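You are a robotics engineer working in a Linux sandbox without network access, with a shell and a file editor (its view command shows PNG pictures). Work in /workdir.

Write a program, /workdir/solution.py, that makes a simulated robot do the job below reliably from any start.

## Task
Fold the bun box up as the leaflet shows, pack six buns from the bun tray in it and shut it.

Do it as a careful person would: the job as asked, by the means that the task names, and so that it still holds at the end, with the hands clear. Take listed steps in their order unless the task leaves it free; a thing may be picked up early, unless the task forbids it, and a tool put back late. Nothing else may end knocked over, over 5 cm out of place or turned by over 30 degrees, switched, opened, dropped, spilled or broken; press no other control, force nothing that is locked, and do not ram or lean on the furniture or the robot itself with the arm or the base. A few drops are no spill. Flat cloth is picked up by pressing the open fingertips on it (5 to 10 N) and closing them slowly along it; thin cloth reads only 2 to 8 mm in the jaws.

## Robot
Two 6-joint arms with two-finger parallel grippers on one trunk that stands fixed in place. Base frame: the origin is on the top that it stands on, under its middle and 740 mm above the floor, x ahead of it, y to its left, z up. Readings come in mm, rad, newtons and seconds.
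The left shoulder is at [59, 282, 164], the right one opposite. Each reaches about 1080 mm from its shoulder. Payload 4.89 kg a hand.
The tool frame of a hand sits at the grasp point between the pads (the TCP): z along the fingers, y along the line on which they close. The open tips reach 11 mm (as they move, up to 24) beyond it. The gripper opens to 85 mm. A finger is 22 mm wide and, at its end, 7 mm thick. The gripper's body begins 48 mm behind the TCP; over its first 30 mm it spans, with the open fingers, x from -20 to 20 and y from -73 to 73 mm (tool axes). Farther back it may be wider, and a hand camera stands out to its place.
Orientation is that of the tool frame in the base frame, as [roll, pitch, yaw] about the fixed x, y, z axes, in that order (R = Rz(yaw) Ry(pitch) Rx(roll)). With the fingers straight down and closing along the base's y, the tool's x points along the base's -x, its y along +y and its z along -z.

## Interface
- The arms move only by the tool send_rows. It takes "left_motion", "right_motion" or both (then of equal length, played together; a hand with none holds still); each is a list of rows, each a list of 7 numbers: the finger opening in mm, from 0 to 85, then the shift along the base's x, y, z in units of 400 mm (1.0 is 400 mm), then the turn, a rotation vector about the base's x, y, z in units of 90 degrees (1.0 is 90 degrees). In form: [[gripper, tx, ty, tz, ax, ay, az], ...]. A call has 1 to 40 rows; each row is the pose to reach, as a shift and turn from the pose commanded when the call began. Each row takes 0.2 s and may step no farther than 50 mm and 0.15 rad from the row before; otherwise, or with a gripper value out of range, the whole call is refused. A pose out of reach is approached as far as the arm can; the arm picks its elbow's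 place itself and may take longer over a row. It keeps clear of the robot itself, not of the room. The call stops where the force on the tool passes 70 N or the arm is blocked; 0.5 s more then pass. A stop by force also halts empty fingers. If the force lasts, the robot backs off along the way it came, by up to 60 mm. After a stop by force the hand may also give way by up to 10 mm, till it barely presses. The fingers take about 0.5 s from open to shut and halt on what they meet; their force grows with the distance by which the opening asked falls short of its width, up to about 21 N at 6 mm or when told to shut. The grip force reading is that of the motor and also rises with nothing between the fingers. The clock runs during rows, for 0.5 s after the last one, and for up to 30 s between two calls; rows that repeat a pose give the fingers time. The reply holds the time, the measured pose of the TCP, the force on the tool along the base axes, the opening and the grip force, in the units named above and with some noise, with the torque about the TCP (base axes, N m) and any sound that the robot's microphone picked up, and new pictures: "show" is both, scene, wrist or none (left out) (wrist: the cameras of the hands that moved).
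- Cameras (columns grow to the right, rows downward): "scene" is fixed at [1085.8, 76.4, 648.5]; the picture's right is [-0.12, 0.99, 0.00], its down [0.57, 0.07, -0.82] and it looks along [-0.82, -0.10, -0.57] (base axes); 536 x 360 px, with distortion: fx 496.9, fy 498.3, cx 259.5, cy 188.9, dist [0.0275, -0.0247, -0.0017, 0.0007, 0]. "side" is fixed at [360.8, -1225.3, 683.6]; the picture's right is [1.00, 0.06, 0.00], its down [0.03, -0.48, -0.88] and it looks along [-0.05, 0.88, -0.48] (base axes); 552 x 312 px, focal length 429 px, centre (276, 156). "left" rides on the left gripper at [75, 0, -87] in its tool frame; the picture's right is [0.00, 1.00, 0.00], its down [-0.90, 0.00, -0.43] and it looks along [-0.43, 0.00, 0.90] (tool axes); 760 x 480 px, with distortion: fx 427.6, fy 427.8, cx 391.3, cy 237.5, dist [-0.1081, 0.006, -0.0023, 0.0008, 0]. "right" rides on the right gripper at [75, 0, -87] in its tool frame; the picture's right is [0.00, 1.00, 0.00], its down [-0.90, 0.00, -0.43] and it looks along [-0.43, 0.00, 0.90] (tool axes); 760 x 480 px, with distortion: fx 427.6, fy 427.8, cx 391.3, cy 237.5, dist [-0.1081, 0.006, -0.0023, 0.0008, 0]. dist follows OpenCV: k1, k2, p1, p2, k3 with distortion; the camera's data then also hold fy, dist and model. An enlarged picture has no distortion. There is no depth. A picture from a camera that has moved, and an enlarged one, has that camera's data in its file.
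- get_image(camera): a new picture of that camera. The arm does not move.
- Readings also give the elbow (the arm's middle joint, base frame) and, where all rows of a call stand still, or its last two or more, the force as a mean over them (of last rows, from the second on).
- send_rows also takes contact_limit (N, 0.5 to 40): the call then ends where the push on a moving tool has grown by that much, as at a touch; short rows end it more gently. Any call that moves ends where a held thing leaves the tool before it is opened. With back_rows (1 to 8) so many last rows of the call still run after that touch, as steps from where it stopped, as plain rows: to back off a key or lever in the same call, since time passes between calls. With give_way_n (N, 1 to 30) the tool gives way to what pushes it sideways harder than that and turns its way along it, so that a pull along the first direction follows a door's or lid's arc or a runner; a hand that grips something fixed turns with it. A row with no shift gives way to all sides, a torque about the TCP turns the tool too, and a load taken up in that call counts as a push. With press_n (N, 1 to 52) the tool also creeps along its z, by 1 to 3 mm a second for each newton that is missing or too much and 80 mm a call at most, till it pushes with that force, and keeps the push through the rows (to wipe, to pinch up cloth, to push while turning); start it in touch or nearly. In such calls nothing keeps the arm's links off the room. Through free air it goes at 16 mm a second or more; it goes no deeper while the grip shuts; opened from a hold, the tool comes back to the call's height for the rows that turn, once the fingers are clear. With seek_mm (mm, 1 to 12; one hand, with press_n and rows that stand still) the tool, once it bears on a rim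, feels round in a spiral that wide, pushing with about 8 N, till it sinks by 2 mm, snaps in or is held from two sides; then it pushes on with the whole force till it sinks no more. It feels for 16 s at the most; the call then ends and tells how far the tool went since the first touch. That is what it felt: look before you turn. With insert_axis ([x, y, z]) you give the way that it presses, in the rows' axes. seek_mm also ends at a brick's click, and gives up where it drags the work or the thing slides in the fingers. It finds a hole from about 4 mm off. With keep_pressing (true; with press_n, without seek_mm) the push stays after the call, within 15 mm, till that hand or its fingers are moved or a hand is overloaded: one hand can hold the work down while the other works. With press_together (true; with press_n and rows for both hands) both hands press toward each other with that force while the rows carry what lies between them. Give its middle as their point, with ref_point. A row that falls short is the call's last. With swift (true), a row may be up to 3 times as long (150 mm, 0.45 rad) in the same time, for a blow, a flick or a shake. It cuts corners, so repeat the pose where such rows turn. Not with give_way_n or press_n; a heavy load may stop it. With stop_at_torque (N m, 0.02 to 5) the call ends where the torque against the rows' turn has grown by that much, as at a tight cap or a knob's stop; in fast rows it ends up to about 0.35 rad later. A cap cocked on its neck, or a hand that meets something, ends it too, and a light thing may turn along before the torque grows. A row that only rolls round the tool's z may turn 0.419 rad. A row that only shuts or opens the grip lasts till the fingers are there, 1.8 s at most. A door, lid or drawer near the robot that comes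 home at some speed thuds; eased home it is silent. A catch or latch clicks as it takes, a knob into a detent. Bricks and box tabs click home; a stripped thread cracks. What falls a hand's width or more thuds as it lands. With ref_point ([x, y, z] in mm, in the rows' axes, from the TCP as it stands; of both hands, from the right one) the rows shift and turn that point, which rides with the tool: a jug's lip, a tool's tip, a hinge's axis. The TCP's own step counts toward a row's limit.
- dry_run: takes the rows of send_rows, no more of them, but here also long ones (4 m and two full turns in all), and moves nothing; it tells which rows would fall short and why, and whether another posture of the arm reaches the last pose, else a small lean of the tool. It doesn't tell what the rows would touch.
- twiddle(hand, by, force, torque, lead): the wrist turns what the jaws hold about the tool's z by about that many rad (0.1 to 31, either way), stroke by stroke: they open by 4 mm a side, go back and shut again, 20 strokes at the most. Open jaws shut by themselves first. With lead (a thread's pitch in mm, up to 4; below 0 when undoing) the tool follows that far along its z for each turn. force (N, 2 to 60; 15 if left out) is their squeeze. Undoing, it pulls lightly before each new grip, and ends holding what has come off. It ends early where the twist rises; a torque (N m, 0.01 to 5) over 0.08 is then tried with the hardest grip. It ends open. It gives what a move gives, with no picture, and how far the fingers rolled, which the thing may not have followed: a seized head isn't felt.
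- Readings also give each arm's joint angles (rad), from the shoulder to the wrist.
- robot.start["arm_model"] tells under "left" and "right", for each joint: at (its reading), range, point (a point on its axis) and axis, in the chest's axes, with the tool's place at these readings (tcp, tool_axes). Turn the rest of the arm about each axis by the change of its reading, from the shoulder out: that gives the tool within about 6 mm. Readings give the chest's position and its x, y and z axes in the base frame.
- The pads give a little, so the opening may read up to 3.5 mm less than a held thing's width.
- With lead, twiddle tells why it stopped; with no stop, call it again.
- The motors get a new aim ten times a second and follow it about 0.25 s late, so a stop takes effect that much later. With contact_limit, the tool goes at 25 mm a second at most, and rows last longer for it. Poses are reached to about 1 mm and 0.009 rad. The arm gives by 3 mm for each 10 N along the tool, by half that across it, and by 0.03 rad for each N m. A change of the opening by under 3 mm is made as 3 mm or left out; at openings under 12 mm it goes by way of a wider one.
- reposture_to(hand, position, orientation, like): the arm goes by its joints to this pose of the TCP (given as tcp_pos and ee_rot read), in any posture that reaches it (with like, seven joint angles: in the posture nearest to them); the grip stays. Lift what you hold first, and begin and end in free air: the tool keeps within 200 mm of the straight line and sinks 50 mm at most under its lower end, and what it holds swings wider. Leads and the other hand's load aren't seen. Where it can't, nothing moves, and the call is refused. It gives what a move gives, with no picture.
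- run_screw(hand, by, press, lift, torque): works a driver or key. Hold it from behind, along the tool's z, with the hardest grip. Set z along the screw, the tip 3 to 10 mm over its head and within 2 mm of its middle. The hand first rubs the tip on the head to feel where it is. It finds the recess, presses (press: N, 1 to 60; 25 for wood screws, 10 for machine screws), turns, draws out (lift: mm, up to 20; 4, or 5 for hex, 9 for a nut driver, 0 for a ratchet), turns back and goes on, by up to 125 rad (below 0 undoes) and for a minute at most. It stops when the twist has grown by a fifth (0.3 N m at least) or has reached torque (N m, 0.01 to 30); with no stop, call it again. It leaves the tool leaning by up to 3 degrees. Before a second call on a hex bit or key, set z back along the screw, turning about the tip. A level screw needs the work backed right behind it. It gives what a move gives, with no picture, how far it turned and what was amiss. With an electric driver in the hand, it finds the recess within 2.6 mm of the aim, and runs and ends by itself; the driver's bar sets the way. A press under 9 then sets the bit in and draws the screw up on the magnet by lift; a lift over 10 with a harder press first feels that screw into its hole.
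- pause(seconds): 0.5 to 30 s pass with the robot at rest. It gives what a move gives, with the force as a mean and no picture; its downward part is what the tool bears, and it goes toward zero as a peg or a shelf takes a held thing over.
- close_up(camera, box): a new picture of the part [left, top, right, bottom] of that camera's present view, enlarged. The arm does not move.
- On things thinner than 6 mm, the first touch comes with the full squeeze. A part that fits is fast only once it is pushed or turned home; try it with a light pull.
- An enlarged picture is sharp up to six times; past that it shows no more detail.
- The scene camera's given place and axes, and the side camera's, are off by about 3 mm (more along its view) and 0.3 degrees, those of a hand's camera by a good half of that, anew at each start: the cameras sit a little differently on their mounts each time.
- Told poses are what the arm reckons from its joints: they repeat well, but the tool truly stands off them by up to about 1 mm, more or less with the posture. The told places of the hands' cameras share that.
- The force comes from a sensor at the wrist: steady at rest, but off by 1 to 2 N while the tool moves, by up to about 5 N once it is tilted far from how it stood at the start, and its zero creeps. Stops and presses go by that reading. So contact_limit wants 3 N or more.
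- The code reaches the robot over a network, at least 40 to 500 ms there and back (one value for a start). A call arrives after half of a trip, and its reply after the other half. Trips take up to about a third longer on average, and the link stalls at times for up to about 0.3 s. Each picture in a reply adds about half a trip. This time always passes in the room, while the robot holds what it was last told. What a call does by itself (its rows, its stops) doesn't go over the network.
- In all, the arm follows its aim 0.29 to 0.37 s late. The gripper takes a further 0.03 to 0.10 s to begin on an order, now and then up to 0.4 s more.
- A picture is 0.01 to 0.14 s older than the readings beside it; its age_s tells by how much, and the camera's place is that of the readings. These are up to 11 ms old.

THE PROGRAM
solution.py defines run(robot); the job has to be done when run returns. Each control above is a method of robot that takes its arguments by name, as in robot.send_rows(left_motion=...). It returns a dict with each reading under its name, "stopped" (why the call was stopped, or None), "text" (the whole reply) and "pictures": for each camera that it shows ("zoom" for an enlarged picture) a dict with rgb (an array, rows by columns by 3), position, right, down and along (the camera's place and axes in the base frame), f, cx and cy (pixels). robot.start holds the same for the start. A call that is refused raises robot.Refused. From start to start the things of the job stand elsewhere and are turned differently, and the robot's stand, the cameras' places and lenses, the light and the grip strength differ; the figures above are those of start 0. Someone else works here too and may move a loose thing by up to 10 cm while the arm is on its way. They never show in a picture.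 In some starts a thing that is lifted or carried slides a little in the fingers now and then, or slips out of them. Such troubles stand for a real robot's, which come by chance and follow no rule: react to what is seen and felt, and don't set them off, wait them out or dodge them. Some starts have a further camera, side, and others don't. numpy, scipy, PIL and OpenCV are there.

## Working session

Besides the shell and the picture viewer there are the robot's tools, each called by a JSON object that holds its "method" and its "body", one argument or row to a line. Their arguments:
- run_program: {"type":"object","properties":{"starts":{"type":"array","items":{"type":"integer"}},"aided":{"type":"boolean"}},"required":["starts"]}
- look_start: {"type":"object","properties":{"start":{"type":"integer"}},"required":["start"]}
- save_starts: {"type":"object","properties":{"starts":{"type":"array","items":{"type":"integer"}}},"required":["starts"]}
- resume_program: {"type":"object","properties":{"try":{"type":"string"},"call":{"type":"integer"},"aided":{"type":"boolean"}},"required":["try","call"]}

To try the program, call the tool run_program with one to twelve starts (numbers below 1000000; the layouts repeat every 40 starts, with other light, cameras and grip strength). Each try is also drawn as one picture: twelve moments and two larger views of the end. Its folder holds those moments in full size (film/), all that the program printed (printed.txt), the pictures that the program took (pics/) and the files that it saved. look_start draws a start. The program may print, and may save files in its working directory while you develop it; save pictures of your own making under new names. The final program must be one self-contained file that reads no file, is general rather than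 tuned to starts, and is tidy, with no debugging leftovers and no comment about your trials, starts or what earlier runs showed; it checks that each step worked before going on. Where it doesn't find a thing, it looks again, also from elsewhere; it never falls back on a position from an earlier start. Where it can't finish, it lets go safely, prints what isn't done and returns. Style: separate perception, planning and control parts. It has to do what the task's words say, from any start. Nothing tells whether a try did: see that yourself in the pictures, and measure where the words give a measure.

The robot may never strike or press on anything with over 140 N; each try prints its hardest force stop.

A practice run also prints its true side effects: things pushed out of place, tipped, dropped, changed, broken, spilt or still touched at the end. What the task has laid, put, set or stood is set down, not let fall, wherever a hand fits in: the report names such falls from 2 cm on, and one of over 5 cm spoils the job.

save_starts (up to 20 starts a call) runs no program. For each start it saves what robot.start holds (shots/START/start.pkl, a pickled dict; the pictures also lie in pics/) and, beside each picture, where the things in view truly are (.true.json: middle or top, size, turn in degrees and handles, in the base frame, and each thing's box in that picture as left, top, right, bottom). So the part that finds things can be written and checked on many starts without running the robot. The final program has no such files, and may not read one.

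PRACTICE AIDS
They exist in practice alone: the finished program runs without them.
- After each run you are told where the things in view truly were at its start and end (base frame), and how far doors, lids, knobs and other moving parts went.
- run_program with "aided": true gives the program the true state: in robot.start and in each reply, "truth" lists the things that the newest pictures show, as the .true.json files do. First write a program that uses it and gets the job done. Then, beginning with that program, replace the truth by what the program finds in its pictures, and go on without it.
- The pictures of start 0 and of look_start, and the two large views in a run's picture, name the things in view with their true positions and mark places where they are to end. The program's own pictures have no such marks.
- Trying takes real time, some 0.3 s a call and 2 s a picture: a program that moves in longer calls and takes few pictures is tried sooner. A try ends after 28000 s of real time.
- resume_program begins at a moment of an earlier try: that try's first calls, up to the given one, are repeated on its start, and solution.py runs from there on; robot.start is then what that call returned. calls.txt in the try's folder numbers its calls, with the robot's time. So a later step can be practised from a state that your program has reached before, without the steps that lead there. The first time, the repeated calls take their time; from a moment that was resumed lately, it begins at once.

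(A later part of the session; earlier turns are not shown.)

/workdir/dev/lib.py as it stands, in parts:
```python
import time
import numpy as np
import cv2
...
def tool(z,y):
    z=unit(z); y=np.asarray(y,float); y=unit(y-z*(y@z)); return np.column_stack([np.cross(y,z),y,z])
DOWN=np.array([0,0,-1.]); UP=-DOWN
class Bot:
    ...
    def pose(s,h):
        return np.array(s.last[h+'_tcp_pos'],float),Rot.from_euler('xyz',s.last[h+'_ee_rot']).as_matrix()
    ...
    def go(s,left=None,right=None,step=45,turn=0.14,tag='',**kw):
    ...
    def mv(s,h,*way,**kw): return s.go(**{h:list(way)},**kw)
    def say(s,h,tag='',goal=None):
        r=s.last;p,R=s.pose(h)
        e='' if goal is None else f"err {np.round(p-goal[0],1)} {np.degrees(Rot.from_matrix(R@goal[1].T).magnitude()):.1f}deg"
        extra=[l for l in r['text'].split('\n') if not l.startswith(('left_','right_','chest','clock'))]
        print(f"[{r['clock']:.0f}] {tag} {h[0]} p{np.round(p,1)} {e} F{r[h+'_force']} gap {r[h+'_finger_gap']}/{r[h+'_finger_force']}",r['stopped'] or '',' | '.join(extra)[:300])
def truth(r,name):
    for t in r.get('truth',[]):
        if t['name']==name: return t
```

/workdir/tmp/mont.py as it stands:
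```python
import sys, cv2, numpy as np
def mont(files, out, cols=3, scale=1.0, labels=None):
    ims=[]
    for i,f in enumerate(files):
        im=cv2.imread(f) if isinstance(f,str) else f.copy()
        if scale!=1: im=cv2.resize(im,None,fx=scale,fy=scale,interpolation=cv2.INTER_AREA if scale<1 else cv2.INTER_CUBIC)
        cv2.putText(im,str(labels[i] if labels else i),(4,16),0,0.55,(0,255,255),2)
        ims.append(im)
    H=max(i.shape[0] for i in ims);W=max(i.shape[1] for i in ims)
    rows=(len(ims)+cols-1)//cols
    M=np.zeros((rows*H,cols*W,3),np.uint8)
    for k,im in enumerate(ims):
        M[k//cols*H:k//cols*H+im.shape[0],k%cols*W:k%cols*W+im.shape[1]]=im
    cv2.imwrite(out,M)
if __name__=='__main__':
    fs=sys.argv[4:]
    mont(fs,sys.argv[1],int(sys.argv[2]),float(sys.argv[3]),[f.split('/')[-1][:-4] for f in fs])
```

```bash
cd /workdir; grep -v "^\[{" runs/005_start8/printed.txt | cut -c1-250 | head -60; python3 tmp/mont.py tmp/m.png 2 1 runs/005_start8/pics/00[1-4]*.png; python3 -c "
import pkgutil; print([m.name for m in pkgutil.iter_modules() if 'site-packages' in str(m.module_finder)])"
```

```text
[2]  r p[ 405.8 -178.9  311.5] err [-0.4  0.1  0.3] 0.4deg F[-0.4, -0.2, 0.6] gap 85.2/0.2  right joints allow a turn about the tool's z of: [2.793, -3.142]
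1.8072137832641602 [ 6.6e-03  5.0e-04 -1.0e+00]
clock: 1.8
left_tcp_pos: [567.9, 502.3, 253.8]
left_ee_rot: [3.141, 0.0, -3.141]
left_force: [-0.1, -0.3, 0.1]
left_ft_torque: [0.04, -0.01, 0.0]
left_finger_gap: 85.2
left_finger_force: 0.1
left_joint angles: [-0.424, 0.038, 0.0, 1.772, 1.81, 1.571, -0.424]
left_elbow: [78.0, 420.1, 589.1]
right_tcp_pos: [405.8, -178.9, 311.5]
right_ee_rot: [3.142, -0.438, 3.14]
right_force: [-0.4, -0.2, 0.6]
right_ft_torque: [0.02, -0.09, -0.01]
right_finger_gap: 85.2
right_finger_force: 0.2
right_joint angles: [0.227, 0.021, 0.0, 1.593, 1.185, 1.475, 0.208]
right_elbow: [67.1, -410.9, 588.9]
right joints allow a turn about the tool's z of: [2.793, -3.142]
chest position: [-0.0, -0.0, 163.9]
chest axes: [[1.0, 0.0, 0.0], [0.0, 1.0, 0.0], [0.0, 0.0, 1.0]]
[4]  r p[ 490.7 -147.8  151.1] err [-0.1  0.4 -0.1] 0.1deg F[-0.9, -0.4, 0.0] gap 85.2/0.0  right joints allow a turn about the tool's z of: [2.793, -3.142]
3.7815170288085938 [-1.1e-03  3.0e-04 -1.0e+00]
clock: 3.8
left_tcp_pos: [567.8, 502.6, 253.8]
left_ee_rot: [3.141, 0.0, -3.141]
left_force: [-0.1, -0.1, 0.1]
left_ft_torque: [0.01, -0.01, 0.01]
left_finger_gap: 85.2
left_finger_force: 0.0
left_joint angles: [-0.424, 0.038, 0.0, 1.772, 1.81, 1.571, -0.424]
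left_elbow: [76.8, 420.0, 589.0]
right_tcp_pos: [490.7, -147.8, 151.1]
right_ee_rot: [3.142, -0.447, -3.141]
right_force: [-0.9, -0.4, 0.0]
right_ft_torque: [0.05, -0.14, -0.02]
right_finger_gap: 85.2
right_finger_force: 0.0
right_joint angles: [0.246, 0.323, 0.0, 1.656, 1.545, 1.466, 0.222]
right_elbow: [189.1, -380.9, 566.9]
right joints allow a turn about the tool's z of: [2.793, -3.142]
chest position: [-0.0, -0.0, 163.9]
chest axes: [[1.0, 0.0, 0.0], [0.0, 1.0, 0.0], [0.0, 0.0, 1.0]]
[6]  r p[ 368.6 -192.9  151.1] err [-0.1 -0.2 -0.1] 0.1deg F[-0.7, -0.8, -0.3] gap 85.2/0.1  right joints allow a turn about the tool's z of: [2.793, -3.142]
5.710572004318237 [ 0.0026  0.0017 -1.    ]
clock: 6.2
left_tcp_pos: [567.9, 502.4, 253.8]
left_ee_rot: [3.141, 0.0, -3.141]
left_force: [0.0, 0.0, -0.3]
left_ft_torque: [0.0, -0.01, 0.0]
left_finger_gap: 85.2
left_finger_force: 0.1
left_joint angles: [-0.424, 0.038, 0.0, 1.772, 1.81, 1.571, -0.424]
left_elbow: [78.0, 420.0, 589.1]
right_tcp_pos: [368.6, -192.9, 151.1]
right_ee_rot: [-3.141, -0.443, 3.141]
right_force: [-0.7, -0.8, -0.3]
right_ft_torque: [0.09, -0.08, -0.06]
right_finger_gap: 85.2
['OpenGL', 'PIL', 'absl', 'etils', 'fsspec', 'glfw', 'importlib_resources', 'mujoco', 'numpy', 'scipy', 'typing_extensions', 'zipp']
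```

View /workdir/tmp/m.png

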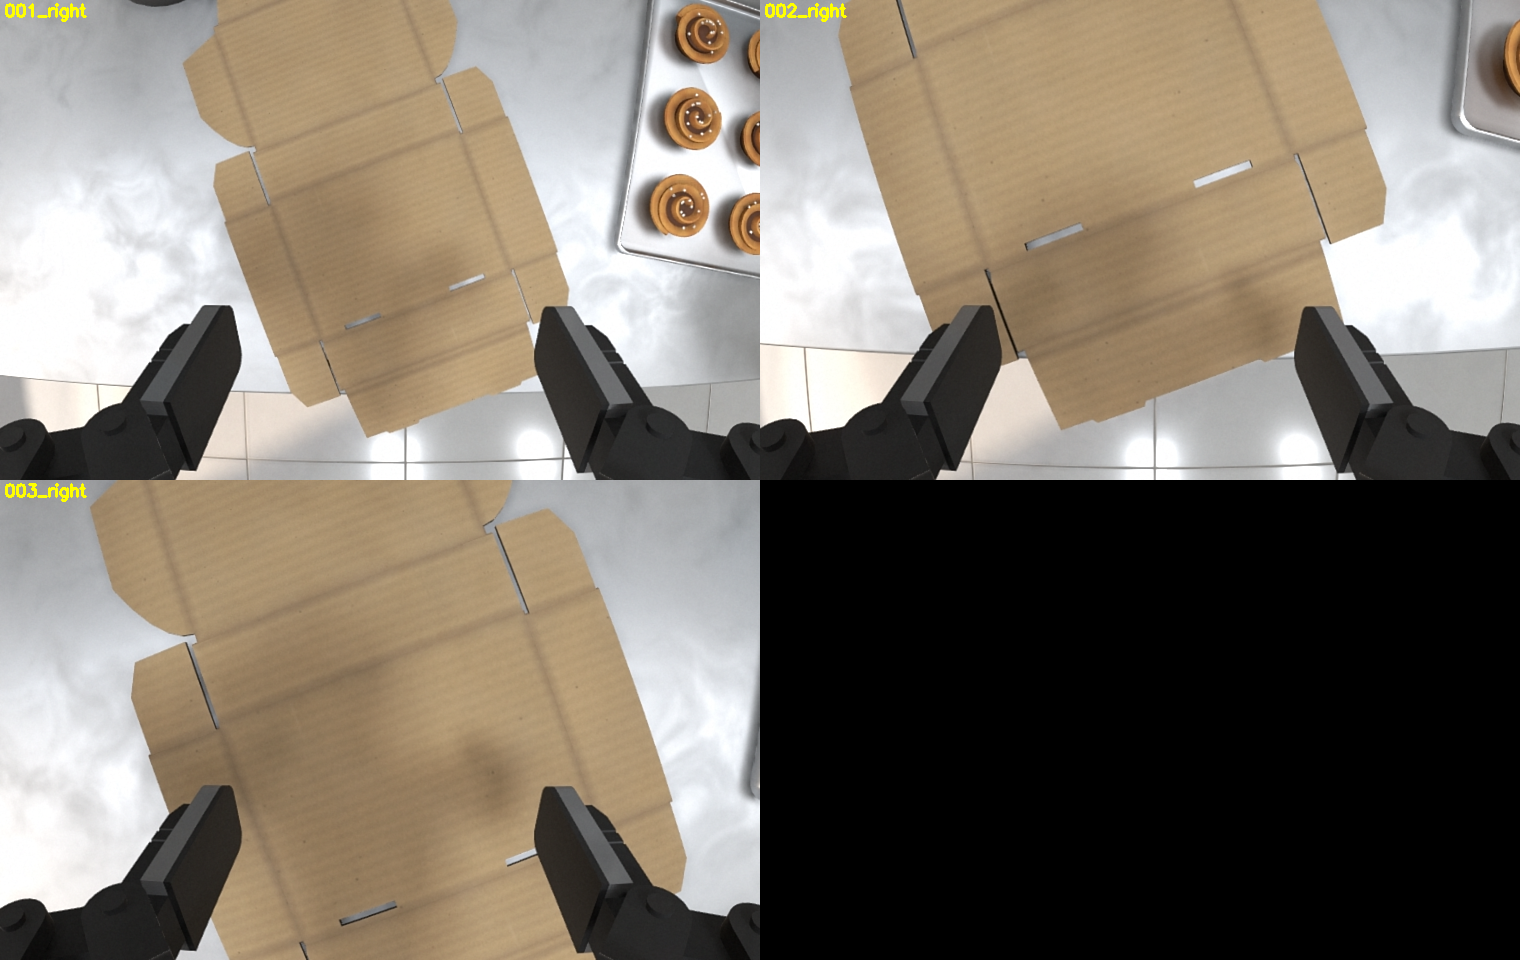

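```bash
cd /workdir; cat > tmp/vis.py <<'E'
import json, cv2, numpy as np
def load(png):
    c=json.load(open(png[:-4]+'.json')); c['rgb']=cv2.imread(png)[:,:,::-1].copy(); return c
def project(c,P):
    P=np.asarray(P,float)-c['position']
    x,y,z=P@np.array(c['right']),P@np.array(c['down']),P@np.array(c['along'])
    z=np.where(z>1,z,np.nan)
    x=x/z;y=y/z
    if c.get('dist'):
        k1,k2,p1,p2,k3=c['dist'];r=x*x+y*y
        r=np.where(r<1.8,r,np.nan)
        f=1+k1*r+k2*r*r+k3*r**3
        x,y=x*f+2*p1*x*y+p2*(r+2*x*x),y*f+p1*(r+2*y*y)+2*p2*x*y
    return np.stack([c['f']*x+c['cx'],c.get('fy',c['f'])*y+c['cy']],-1)
def rect(c,o,ex,ey,xr,yr,s):
    X,Y=np.meshgrid(np.arange(xr[0],xr[1],1/s),np.arange(yr[1],yr[0],-1/s))
    uv=np.nan_to_num(project(c,o+X[...,None]*ex+Y[...,None]*ey),nan=-10).astype(np.float32)
    return cv2.remap(c['rgb'][:,:,::-1].copy(),uv[...,0],uv[...,1],cv2.INTER_CUBIC)
def grid(im,xr,yr,s,d=20):
    for x in range(xr[0],xr[1],10):
        if x%d==0:
            u=int(round((x-xr[0])*s)); cv2.line(im,(u,0),(u,8),(255,0,0)); cv2.putText(im,str(x),(u-12,20),0,.35,(255,0,0))
    for y in range(yr[0],yr[1],10):
        if y%d==0:
            v=int(round((yr[1]-y)*s)); cv2.line(im,(0,v),(8,v),(255,0,0)); cv2.putText(im,str(y),(10,v+4),0,.35,(255,0,0))
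    return im
E
ls runs/005_start8/pics; cat runs/005_start8/pics/004_right.json; python3 -c "
import sys; sys.path.insert(0,'tmp')
from vis import *
a=np.radians(110.3);ex=np.array([np.cos(a),np.sin(a),0]);ey=np.array([-ex[1],ex[0],0]);o=np.array([376.3,-179,3.])
xr=(-170,170);yr=(-200,320)
ims=[grid(rect(load(f'runs/005_start8/pics/00{i}_right.png'),o,ex,ey,xr,yr,2),xr,yr,2) for i in (1,2,3)]
cv2.imwrite('tmp/m.png',np.hstack(ims))
"
```

```text
000_left.json
000_left.png
000_right.json
000_right.png
000_scene.json
000_scene.png
000_side.json
000_side.png
001_right.json
001_right.png
002_right.json
002_right.png
003_right.json
003_right.png
005_right.json
005_right.pngcat: runs/005_start8/pics/004_right.json: No such file or directory
```

View /workdir/tmp/m.png

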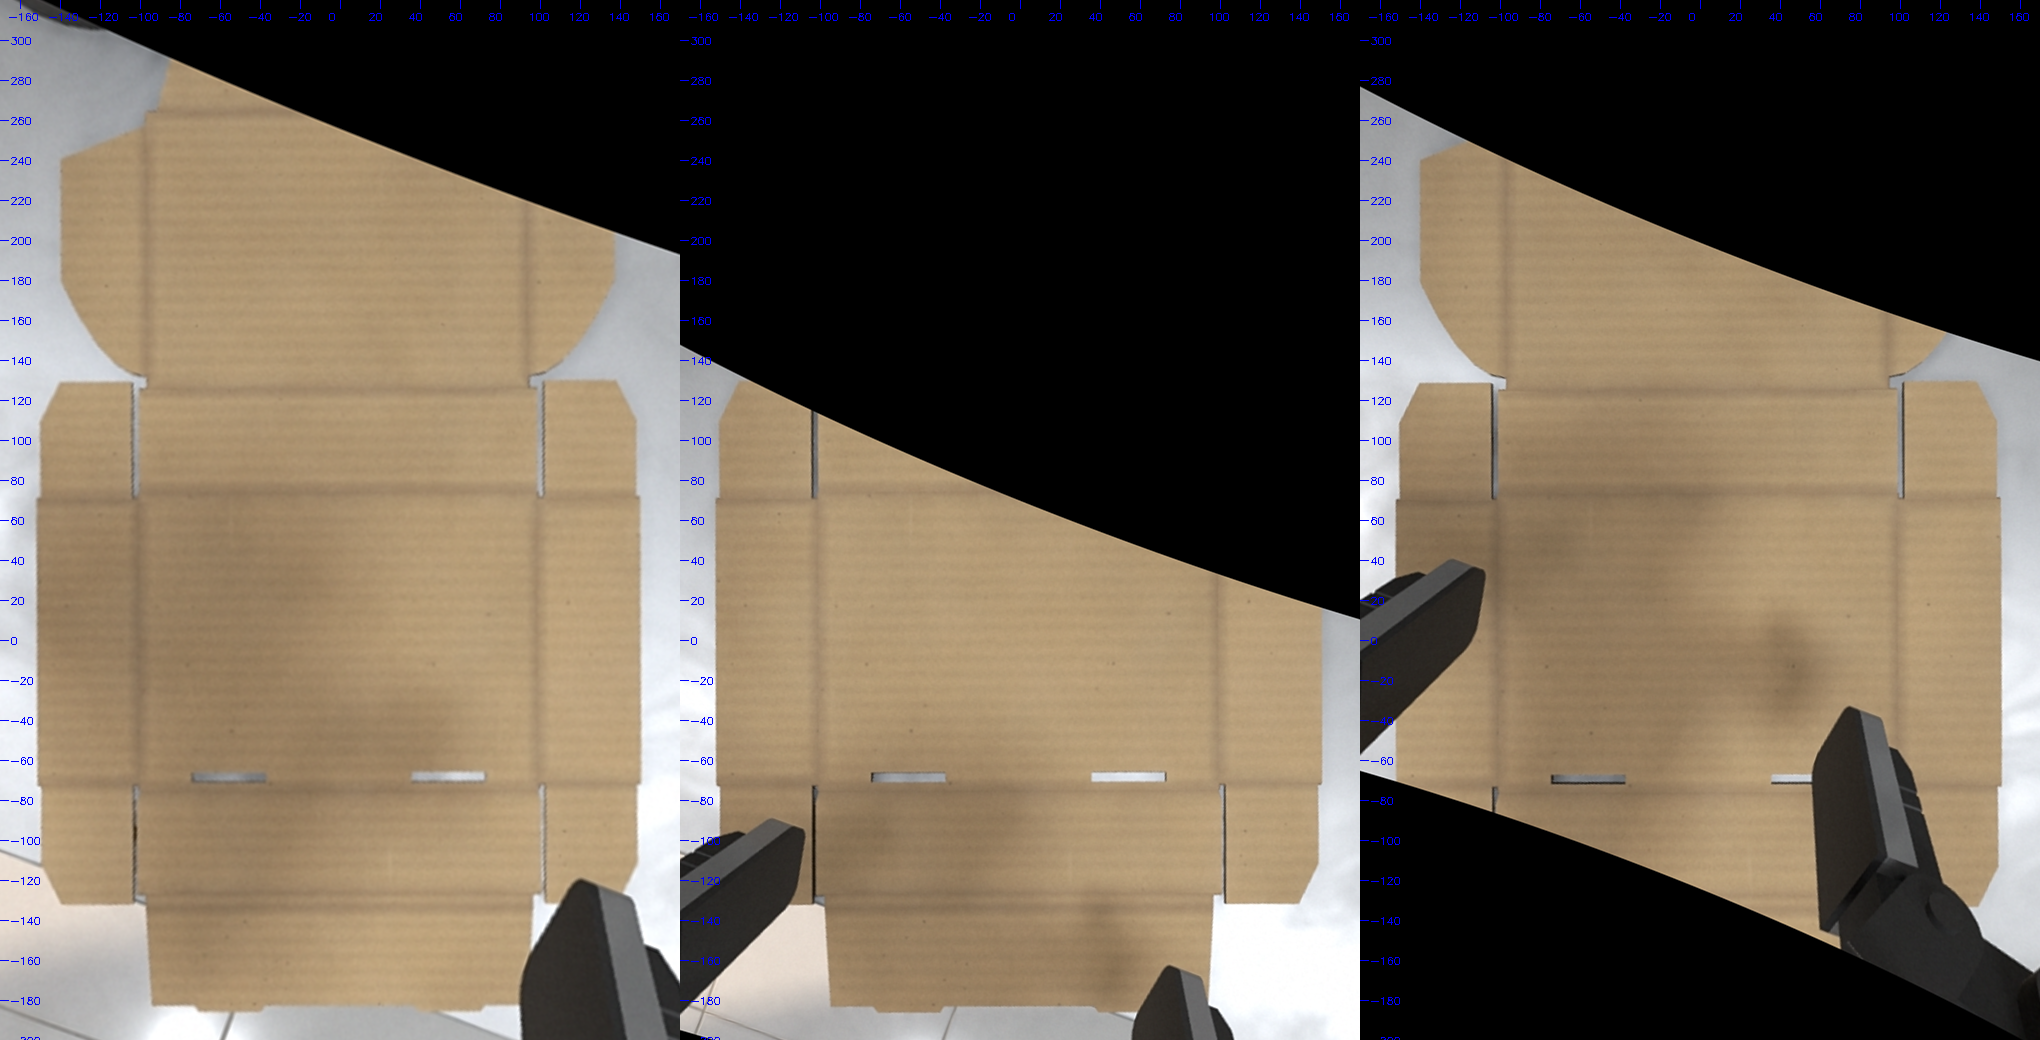

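```bash
cd /workdir; cat > tmp/geo.py <<'E'
import json,glob,numpy as np,collections,sys
sys.path.insert(0,'tmp')
D=collections.defaultdict(list)
for i in range(40):
    T={}
    for f in glob.glob(f'shots/{i}/pics/*.true.json'):
        for t in json.load(open(f))['things']: T[t['name']]=t
    b=T['bun box'];a=np.radians(b['yaw']);R=np.array([[np.cos(a),np.sin(a),0],[-np.sin(a),np.cos(a),0],[0,0,1]])
    for n,t in T.items():
        if 'pivot' in t and n.startswith('bun box'):
            D[n].append(np.r_[R@(np.array(t['pivot'])-b['centre']),R@(np.array(t['centre'])-b['centre']),R@t['axis'],R@(np.array(t.get('handles',[t['centre']])[0])-b['centre']),t['now'],t['shut_open'][0]])
np.set_printoptions(precision=1,suppress=True,linewidth=200)
for n,v in sorted(D.items()): print(n,len(v),np.mean(v,0))
E
python3 tmp/geo.py; python3 -c "
import sys; sys.path.insert(0,'tmp')
from vis import *
from mont import mont
a=np.radians(110.3);ex=np.array([np.cos(a),np.sin(a),0]);ey=np.array([-ex[1],ex[0],0]);o=np.array([376.3,-179,3.])
xr=(-170,170);yr=(100,330)
im=grid(rect(load(f'runs/005_start8/pics/005_right.png'),o,ex,ey,xr,yr,4),xr,yr,4,10)
cv2.imwrite('tmp/m.png',im)
ims=[]
for i in range(40):
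    im=rect(load(f'shots/{i}/pics/000_scene.png'),np.zeros(3),np.array([0,-1.,0]),np.array([1.,0,0]),(-700,700),(-500,800),0.23)
    for p in ((0,0),(60,420),(60,-420)): cv2.circle(im,(int((700-p[1])*.23),int((800-p[0])*.23)),int(.23*(75 if p[0] else 45)),(0,0,255))
    ims.append(im)
mont(ims,'tmp/m2.png',6)
"
```

```text
bun box back wall 2 [-0.3 74.1  0.  -0.3 99.6  0.   1.   0.   0.  -0.3 99.6  0.   0.  90. ]
bun box front wall 17 [  0.1 -74.3   0.    0.1 -99.9   0.   -1.   -0.    0.    0.1 -99.9   0.    0.   90. ]
bun box inner wall 21 [   0.2 -131.9    0.     0.2 -157.     0.    -1.    -0.     0.     0.3 -174.3    0.     0.    90. ]
bun box left front ear 8 [-125.4  -71.     0.  -124.4 -100.3    0.    -1.    -0.     0.  -114.3 -123.1    0.     0.    90. ]
bun box left lid wing 1 [ -93.8  194.8    0.  -112.5  197.6    0.     0.     1.     0.  -129.   209.4    0.     0.    90. ]
bun box left side 4 [ -99.1   -0.2    0.  -124.6   -0.3    0.    -0.     1.     0.  -124.6   -0.3    0.     0.    90. ]
bun box lid 1 [  0.5 124.3   0.    1.  193.6   0.    1.   -0.    0.    1.  193.6   0.    0.   90. ]
bun box lid flap 2 [  1.9 262.7   0.    1.7 284.    0.    1.   -0.    0.    1.9 297.7   0.    0.   90. ]
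bun box right back ear 10 [124.9  71.    0.  124.3  99.3   0.    1.    0.    0.  120.  121.3   0.    0.   90. ]
bun box right front ear 30 [ 125.3  -70.7    0.   124.5 -100.     0.    -1.    -0.     0.   120.4 -122.7    0.     0.    90. ]
bun box right lid wing 4 [ 95.  194.1   0.  114.6 196.8   0.   -0.   -1.    0.  130.3 209.    0.    0.   90. ]
bun box right side 19 [ 99.   -0.1   0.  124.6  -0.    0.   -0.   -1.    0.  124.6  -0.    0.    0.   90. ]
bun box wall top 22 [   0.2 -125.1    0.     0.2 -128.8    0.    -1.    -0.     0.     0.2 -128.8    0.     0.    90. ]
```

View /workdir/tmp/m.png

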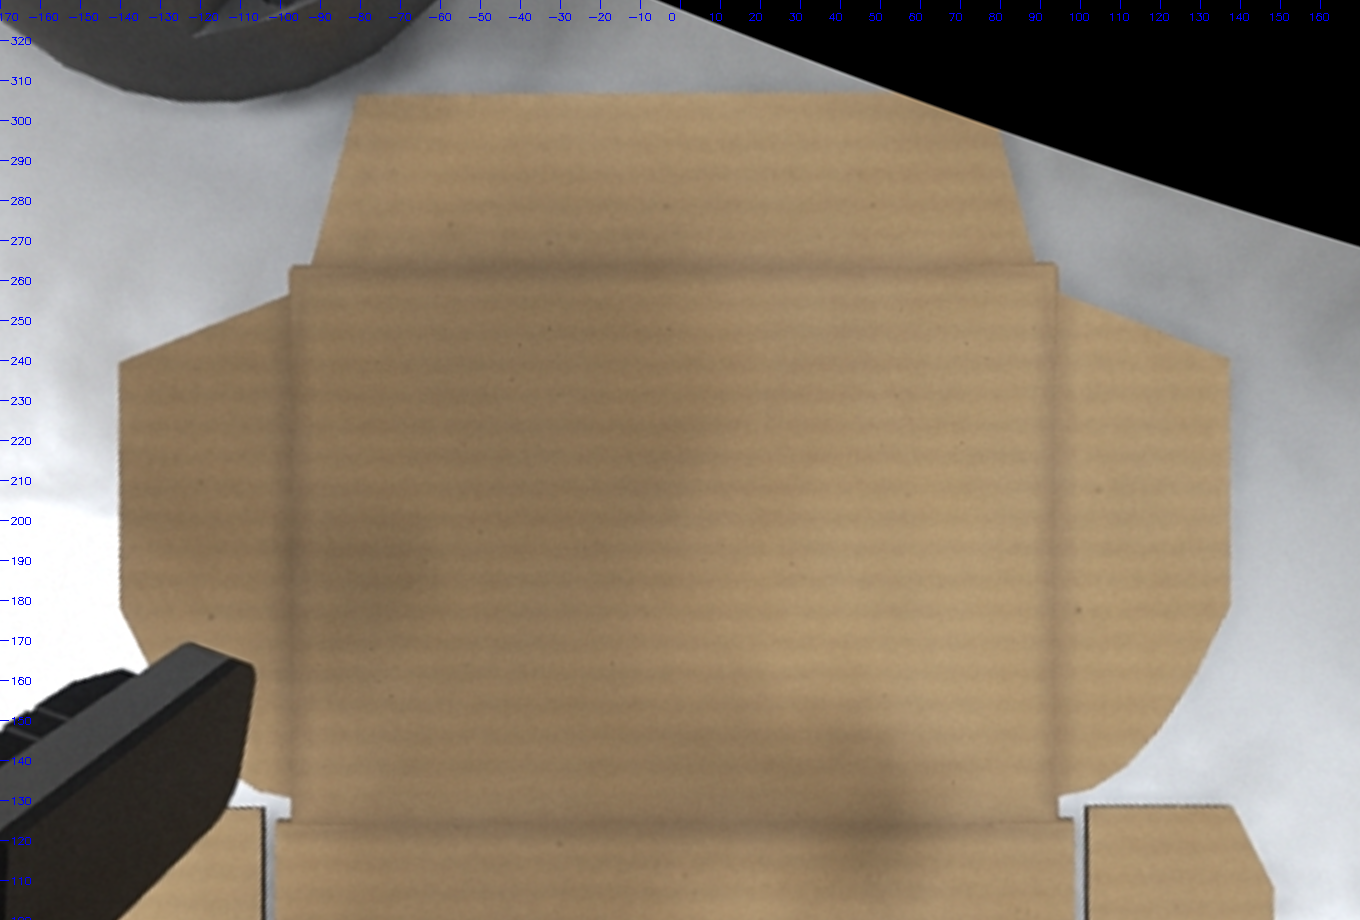

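View /workdir/tmp/m2.png

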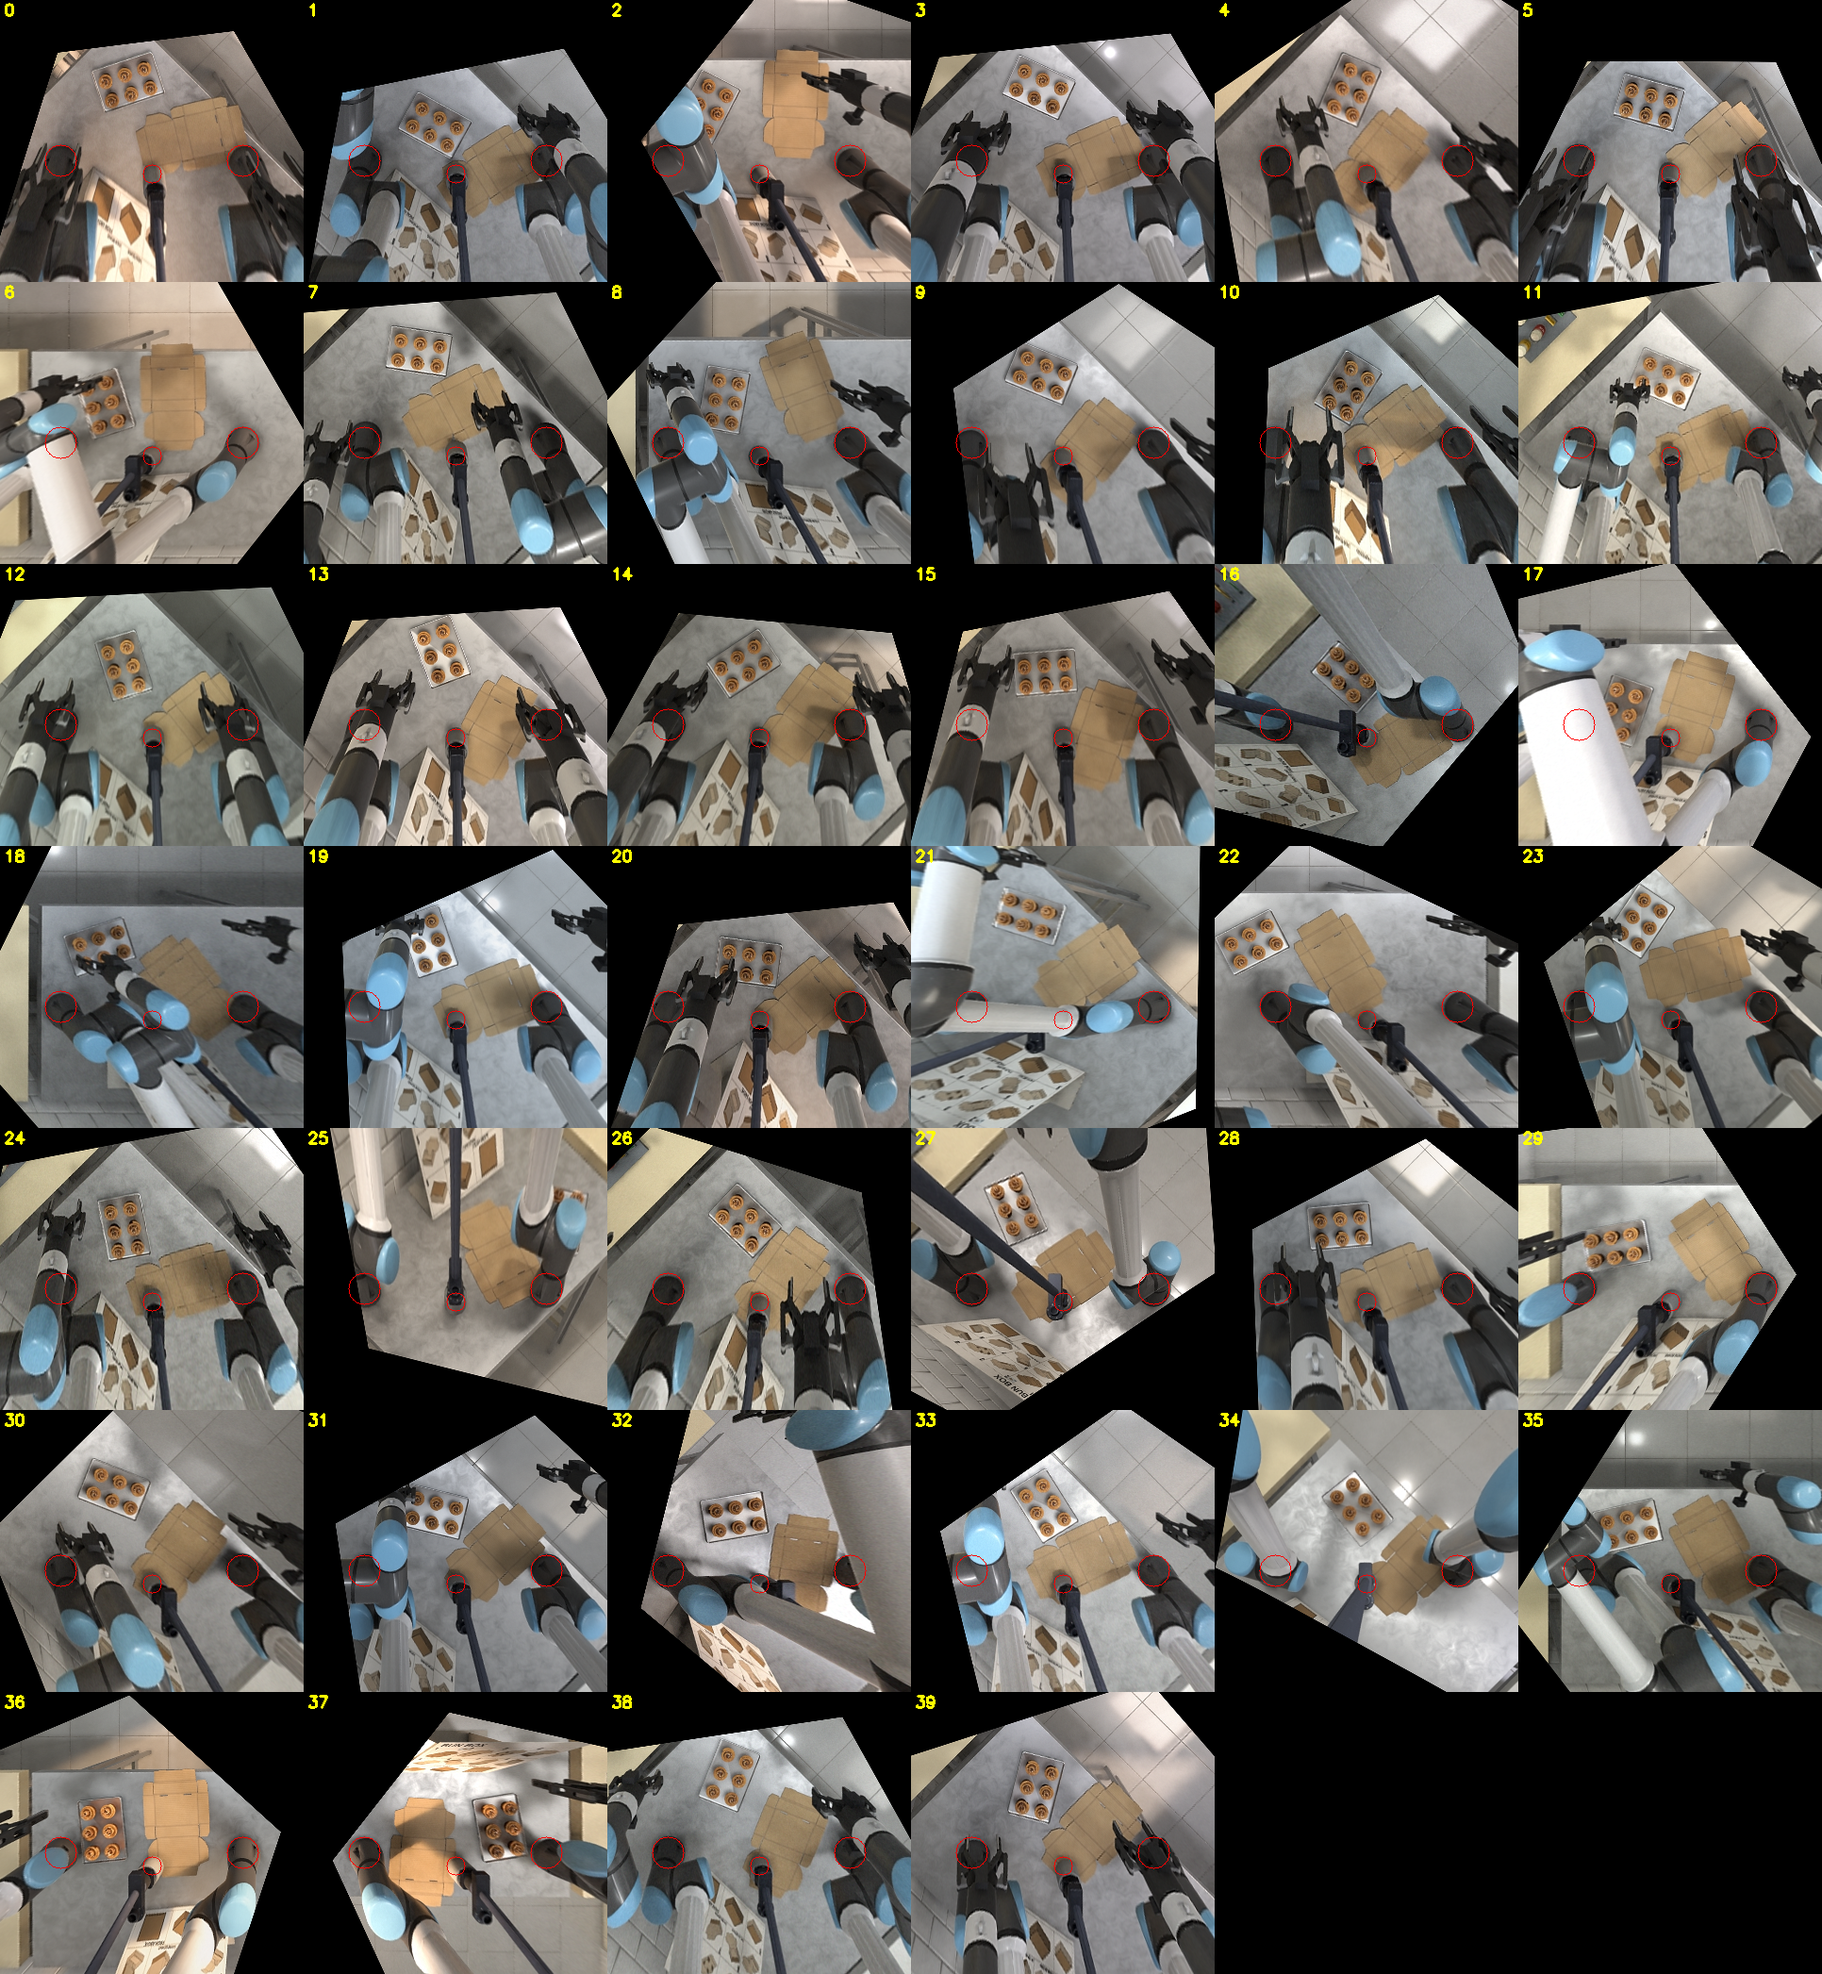

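```bash
cd /workdir; cat >> dev/lib.py <<'E'
def angles(r,tag=''):
    T=r.get('truth',[])
    b=truth(r,'bun box')
    print('   T',tag,b and (b['centre'],b['yaw'],b['tilt']),{t['name'][8:]:t['now'] for t in T if 'now' in t and t['name'].startswith('bun box')})
class Frame:
    def __init__(s,c,yaw):
        a=np.radians(yaw); s.o=np.array([c[0],c[1],0.]); s.yaw=yaw
        s.R=np.array([[np.cos(a),-np.sin(a),0],[np.sin(a),np.cos(a),0],[0,0,1]]); s.x,s.y=s.R[:,0],s.R[:,1]
    def P(s,x,y,z): return s.o+s.R@np.array([x,y,z],float)
    def V(s,x,y,z): return s.R@np.array([x,y,z],float)
    def loc(s,p): return s.R.T@(np.asarray(p)-s.o)
def look(b,cam='scene'):
    r=b.r.get_image(camera=cam); angles(r,cam); return r
E
cat > dev/e2.py <<'E'
def run(robot):
    b=Bot(robot)
    t=truth(robot.start,'bun box'); F=Frame(t['centre'],t['yaw'])
    RD=tool(DOWN,[0,1,0])
    # holder
    RH=tool(F.V(-0.35,0,-1),F.y*-1) 
    b.go(left=[(F.P(60,0,200),RD,0)],right=[(F.P(-175,0,200),RD,0)])
    b.go(left=[(F.P(60,0,45),RD,0)],right=[(F.P(-175,0,45),RD,0)])
    b.mv('left',(F.P(60,0,15),),contact_limit=4,step=4,tag='touch card')
    b.mv('left',(None,),(None,),press_n=15,keep_pressing=True,tag='press')
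    b.mv('right',(F.P(-175,0,15),),contact_limit=4,step=4,tag='touch table')
    p,R=b.pose('right')
    z=p[2]
    for dz in (0.5,1,1.5,2):
        b.mv('right',(F.P(-175,0,z+dz),),(None,),(None,),tag='up')
    z=z+1.5
    b.mv('right',(F.P(-145,0,z),),contact_limit=3,step=2,tag='touch edge',show='both')
    angles(b.last)
    p=F.loc(b.pose('right')[0]); print(p)
    for a in (5,10,15,20,30,45,60):
        b.mv('right',(F.P(p[0]+51*(1-np.cos(np.radians(a))),0,p[2]+51*np.sin(np.radians(a))),),step=4,tag=f'arc {a}',show='both')
        angles(b.last)
E
./mk dev/lib.py dev/e2.py
```

```text
(no output)
```

{"method": "run_program", "body": {
  "starts": [6],
  "aided": true
}}

```text
start 6: the program crashed; ended at 5 s after 2 calls; force stops 0; side effects: none; picture: runs/006_start6/film.png
truly, at the start (base frame, mm): bun box middle [335.0, -95.0, 2.0], turned 91.0 degrees; bun middle [320.0, 281.0, 18.0], turned -164.0 degrees; bun box inside top [334.0, -95.0, 3.0], turned 91.0 degrees; bun middle [261.0, 168.0, 18.0], turned 129.0 degrees; bun middle [148.0, 226.0, 18.0], turned -72.0 degrees; bun middle [234.0, 254.0, 18.0], turned 62.0 degrees; bun middle [347.0, 195.0, 18.0], turned -97.0 degrees; bun middle [176.0, 140.0, 18.0], turned -5.0 degrees; bun box right front ear middle [433.0, 32.0, 2.0], turned to -0.0 degrees (shut 90.0, open 0.0); bun box wall top middle [464.0, -92.0, 2.0], turned to -0.0 degrees (shut 90.0, open 0.0); bun box inner wall middle [492.0, -92.0, 2.0], turned to -0.0 degrees (shut 90.0, open 0.0); bun box front wall middle [435.0, -93.0, 2.0], turned to -0.0 degrees (shut 90.0, open 0.0); bun box right side middle [333.0, 29.0, 2.0], turned to 0.0 degrees (shut 90.0, open 0.0); bun box left front ear middle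 [438.0, -217.0, 2.0], turned to -0.0 degrees (shut 90.0, open 0.0); bun box right back ear middle [233.0, 27.0, 2.0], turned to 0.0 degrees (shut 90.0, open 0.0); bun box back wall middle [236.0, -97.0, 2.0], turned to -0.0 degrees (shut 90.0, open 0.0)
truly, at the end (base frame, mm): bun box middle [335.0, -95.0, 2.0], turned 91.0 degrees; bun middle [320.0, 281.0, 18.0], turned -164.0 degrees; bun box inside top [334.0, -95.0, 3.0], turned 91.0 degrees; bun middle [261.0, 168.0, 18.0], turned 129.0 degrees; bun middle [148.0, 226.0, 18.0], turned -72.0 degrees; bun middle [234.0, 254.0, 18.0], turned 62.0 degrees; bun middle [347.0, 195.0, 18.0], turned -97.0 degrees; bun middle [176.0, 140.0, 18.0], turned -5.0 degrees; bun box left side middle [338.0, -220.0, 2.0], turned to 0.0 degrees (shut 90.0, open 0.0); bun box right side middle [333.0, 29.0, 2.0], turned to 0.0 degrees (shut 90.0, open 0.0); bun box left back ear middle [239.0, -222.0, 2.0], turned to 0.0 degrees (shut 90.0, open 0.0); bun box left front ear middle [438.0, -217.0, 2.0], turned to -0.0 degrees (shut 90.0, open 0.0); bun box back wall middle [236.0, -97.0, 2.0], turned to -0.0 degrees (shut 90.0, open 0.0); bun box front wall middle [435.0, -93.0, 2.0], turned to -0.0 degrees (shut 90.0, open 0.0); bun box right back ear middle [233.0, 27.0, 2.0], turned to 0.0 degrees (shut 90.0, open 0.0); bun box right front ear middle [433.0, 32.0, 2.0], turned to -0.0 degrees (shut 90.0, open 0.0)
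truly, parts that move: bun box right front ear turns from 90 (shut) to 0 (open) degrees: -0 at the start, -0 to -0 on the way, -0 at the end; bun box wall top turns from 90 (shut) to 0 (open) degrees: -0 at the start, -0 to -0 on the way, -0 at the end; bun box inner wall turns from 90 (shut) to 0 (open) degrees: -0 at the start, -0 to -0 on the way, -0 at the end; bun box front wall turns from 90 (shut) to 0 (open) degrees: -0 at the start, -0 to -0 on the way, -0 at the end; bun box right side turns from 90 (shut) to 0 (open) degrees: 0 at the start, 0 to 0 on the way, 0 at the end; bun box left front ear turns from 90 (shut) to 0 (open) degrees: -0 at the start, -0 to -0 on the way, -0 at the end; bun box right back ear turns from 90 (shut) to 0 (open) degrees: 0 at the start, 0 to 0 on the way, 0 at the end; bun box back wall turns from 90 (shut) to 0 (open) degrees: -0 at the start, -0 to -0 on the way, -0 at the end
[3]  l p[333.7 -34.8 199.7] err [-0.3  0.2 -0.3] 0.2deg F[-0.1, 0.2, 0.5] gap 0.0/24.8  left joints allow a turn about the tool's z of: [3.84, -2.269] | right joints allow a turn about the tool's z of: [2.967, -2.967]
[3]  r p[ 338.1 -269.9  200. ] err [0.  0.1 0. ] 0.2deg F[-0.2, 0.5, -0.4] gap 0.0/27.4  left joints allow a turn about the tool's z of: [3.84, -2.269] | right joints allow a turn about the tool's z of: [2.967, -2.967]
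[5]  l p[333.6 -34.7  44.5] err [-0.4  0.3 -0.5] 0.2deg F[-0.2, 0.0, 0.4] gap 0.0/24.9  left joints allow a turn about the tool's z of: [3.84, -2.269] | right joints allow a turn about the tool's z of: [2.967, -2.967]
[5]  r p[ 337.2 -269.9   45.3] err [-0.9  0.1  0.3] 0.2deg F[-0.5, 0.7, -0.7] gap 0.0/27.3  left joints allow a turn about the tool's z of: [3.84, -2.269] | right joints allow a turn about the tool's z of: [2.967, -2.967]
Traceback (most recent call last):
  File "solution.py", line 87, in run
    b.mv('left',(F.P(60,0,15),),contact_limit=4,step=4,tag='touch card')
    ~~~~^^^^^^^^^^^^^^^^^^^^^^^^^^^^^^^^^^^^^^^^^^^^^^^^^^^^^^^^^^^^^^^^
  File "solution.py", line 57, in mv
    def mv(s,h,*way,**kw): return s.go(**{h:list(way)},**kw)
                                  ~~~~^^^^^^^^^^^^^^^^^^^^^^
  File "solution.py", line 38, in go
    paths={h:s.interp(h,w,step,turn) for h,w in(('left',left),('right',right)) if w}
             ~~~~~~~~^^^^^^^^^^^^^^^
  File "solution.py", line 26, in interp
    p,R,g=(list(w)+[None])[:3]
    ^^^^^
ValueError: not enough values to unpack (expected 3, got 2)
```

```bash
cd /workdir; cat > last <<'E'
#!/bin/bash
cd /workdir; ls -d runs/* | sort -t/ -k2 -n | tail -${1:-1} | head -1
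E
chmod +x last; cat $(./last)/printed.txt
```

```text
[3]  l p[333.7 -34.8 199.7] err [-0.3  0.2 -0.3] 0.2deg F[-0.1, 0.2, 0.5] gap 0.0/24.8  left joints allow a turn about the tool's z of: [3.84, -2.269] | right joints allow a turn about the tool's z of: [2.967, -2.967]
[3]  r p[ 338.1 -269.9  200. ] err [0.  0.1 0. ] 0.2deg F[-0.2, 0.5, -0.4] gap 0.0/27.4  left joints allow a turn about the tool's z of: [3.84, -2.269] | right joints allow a turn about the tool's z of: [2.967, -2.967]
[5]  l p[333.6 -34.7  44.5] err [-0.4  0.3 -0.5] 0.2deg F[-0.2, 0.0, 0.4] gap 0.0/24.9  left joints allow a turn about the tool's z of: [3.84, -2.269] | right joints allow a turn about the tool's z of: [2.967, -2.967]
[5]  r p[ 337.2 -269.9   45.3] err [-0.9  0.1  0.3] 0.2deg F[-0.5, 0.7, -0.7] gap 0.0/27.3  left joints allow a turn about the tool's z of: [3.84, -2.269] | right joints allow a turn about the tool's z of: [2.967, -2.967]
Traceback (most recent call last):
  File "solution.py", line 87, in run
    b.mv('left',(F.P(60,0,15),),contact_limit=4,step=4,tag='touch card')
    ~~~~^^^^^^^^^^^^^^^^^^^^^^^^^^^^^^^^^^^^^^^^^^^^^^^^^^^^^^^^^^^^^^^^
  File "solution.py", line 57, in mv
    def mv(s,h,*way,**kw): return s.go(**{h:list(way)},**kw)
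                                  ~~~~^^^^^^^^^^^^^^^^^^^^^^
  File "solution.py", line 38, in go
    paths={h:s.interp(h,w,step,turn) for h,w in(('left',left),('right',right)) if w}
             ~~~~~~~~^^^^^^^^^^^^^^^
  File "solution.py", line 26, in interp
    p,R,g=(list(w)+[None])[:3]
    ^^^^^
ValueError: not enough values to unpack (expected 3, got 2)
```

```bash
cd /workdir; python3 - <<'E'
s=open('dev/lib.py').read()
s=s.replace("(list(w)+[None])[:3]","(list(w)+[None,None])[:3]").replace("('left_','right_','chest','clock')","('left_','right_','chest','clock','left joints','right joints')")
s=s.replace("import time\n","import time,builtins\n_log=open('log.txt','w')\ndef print(*a): builtins.print(*a,file=_log,flush=True)\n")
open('dev/lib.py','w').write(s)
E
./mk dev/lib.py dev/e2.py
```

```text
(no output)
```

{"method": "run_program", "body": {
  "starts": [6],
  "aided": true
}}

```text
start 6: the program ran to its end; ended at 28 s after 17 calls; force stops 0; side effects: bun box is still touched; picture: runs/007_start6/film.png
truly, at the start (base frame, mm): bun box middle [335.0, -95.0, 2.0], turned 91.0 degrees; bun middle [320.0, 281.0, 18.0], turned -164.0 degrees; bun box inside top [334.0, -95.0, 3.0], turned 91.0 degrees; bun middle [261.0, 168.0, 18.0], turned 129.0 degrees; bun middle [148.0, 226.0, 18.0], turned -72.0 degrees; bun middle [234.0, 254.0, 18.0], turned 62.0 degrees; bun middle [347.0, 195.0, 18.0], turned -97.0 degrees; bun middle [176.0, 140.0, 18.0], turned -5.0 degrees; bun box right front ear middle [433.0, 32.0, 2.0], turned to -0.0 degrees (shut 90.0, open 0.0); bun box wall top middle [464.0, -92.0, 2.0], turned to -0.0 degrees (shut 90.0, open 0.0); bun box inner wall middle [492.0, -92.0, 2.0], turned to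 -0.0 degrees (shut 90.0, open 0.0); bun box front wall middle [435.0, -93.0, 2.0], turned to -0.0 degrees (shut 90.0, open 0.0); bun box right side middle [333.0, 29.0, 2.0], turned to 0.0 degrees (shut 90.0, open 0.0); bun box left front ear middle [438.0, -217.0, 2.0], turned to -0.0 degrees (shut 90.0, open 0.0); bun box right back ear middle [233.0, 27.0, 2.0], turned to 0.0 degrees (shut 90.0, open 0.0); bun box back wall middle [236.0, -97.0, 2.0], turned to -0.0 degrees (shut 90.0, open 0.0)
truly, at the end (base frame, mm): bun box middle [336.0, -95.0, 2.0], turned 91.0 degrees; bun middle [320.0, 281.0, 18.0], turned -164.0 degrees; bun box inside top [334.0, -96.0, 3.0], turned 91.0 degrees; bun middle [261.0, 168.0, 18.0], turned 129.0 degrees; bun middle [148.0, 226.0, 18.0], turned -72.0 degrees; bun middle [234.0, 254.0, 18.0], turned 62.0 degrees; bun middle [347.0, 195.0, 18.0], turned -97.0 degrees; bun middle [176.0, 140.0, 18.0], turned -5.0 degrees; bun box left side middle [338.0, -220.0, 2.0], turned to 0.0 degrees (shut 90.0, open 0.0); bun box right side middle [333.0, 29.0, 2.0], turned to 0.0 degrees (shut 90.0, open 0.0); bun box front wall middle [435.0, -93.0, 2.0], turned to 0.0 degrees (shut 90.0, open 0.0); bun box left back ear middle [239.0, -222.0, 2.0], turned to 0.1 degrees (shut 90.0, open 0.0); bun box back wall middle [236.0, -98.0, 2.0], turned to 0.0 degrees (shut 90.0, open 0.0); bun box right front ear middle [433.0, 31.0, 2.0], turned to 0.0 degrees (shut 90.0, open 0.0); bun box right back ear middle [234.0, 27.0, 2.0], turned to 0.0 degrees (shut 90.0, open 0.0); bun box left front ear middle [438.0, -218.0, 2.0], turned to 0.0 degrees (shut 90.0, open 0.0)
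truly, parts that move: bun box right front ear turns from 90 (shut) to 0 (open) degrees: -0 at the start, -0 to -0 on the way, 0 at the end; bun box wall top turns from 90 (shut) to 0 (open) degrees: -0 at the start, -0 to -0 on the way, -0 at the end; bun box inner wall turns from 90 (shut) to 0 (open) degrees: -0 at the start, -0 to -0 on the way, -0 at the end; bun box front wall turns from 90 (shut) to 0 (open) degrees: -0 at the start, -0 to -0 on the way, 0 at the end; bun box right side turns from 90 (shut) to 0 (open) degrees: 0 at the start, 0 to 0 on the way, 0 at the end; bun box left front ear turns from 90 (shut) to 0 (open) degrees: -0 at the start, -0 to -0 on the way, 0 at the end; bun box right back ear turns from 90 (shut) to 0 (open) degrees: 0 at the start, 0 to 0 on the way, 0 at the end; bun box back wall turns from 90 (shut) to 0 (open) degrees: -0 at the start, -0 to -0 on the way, 0 at the end
```

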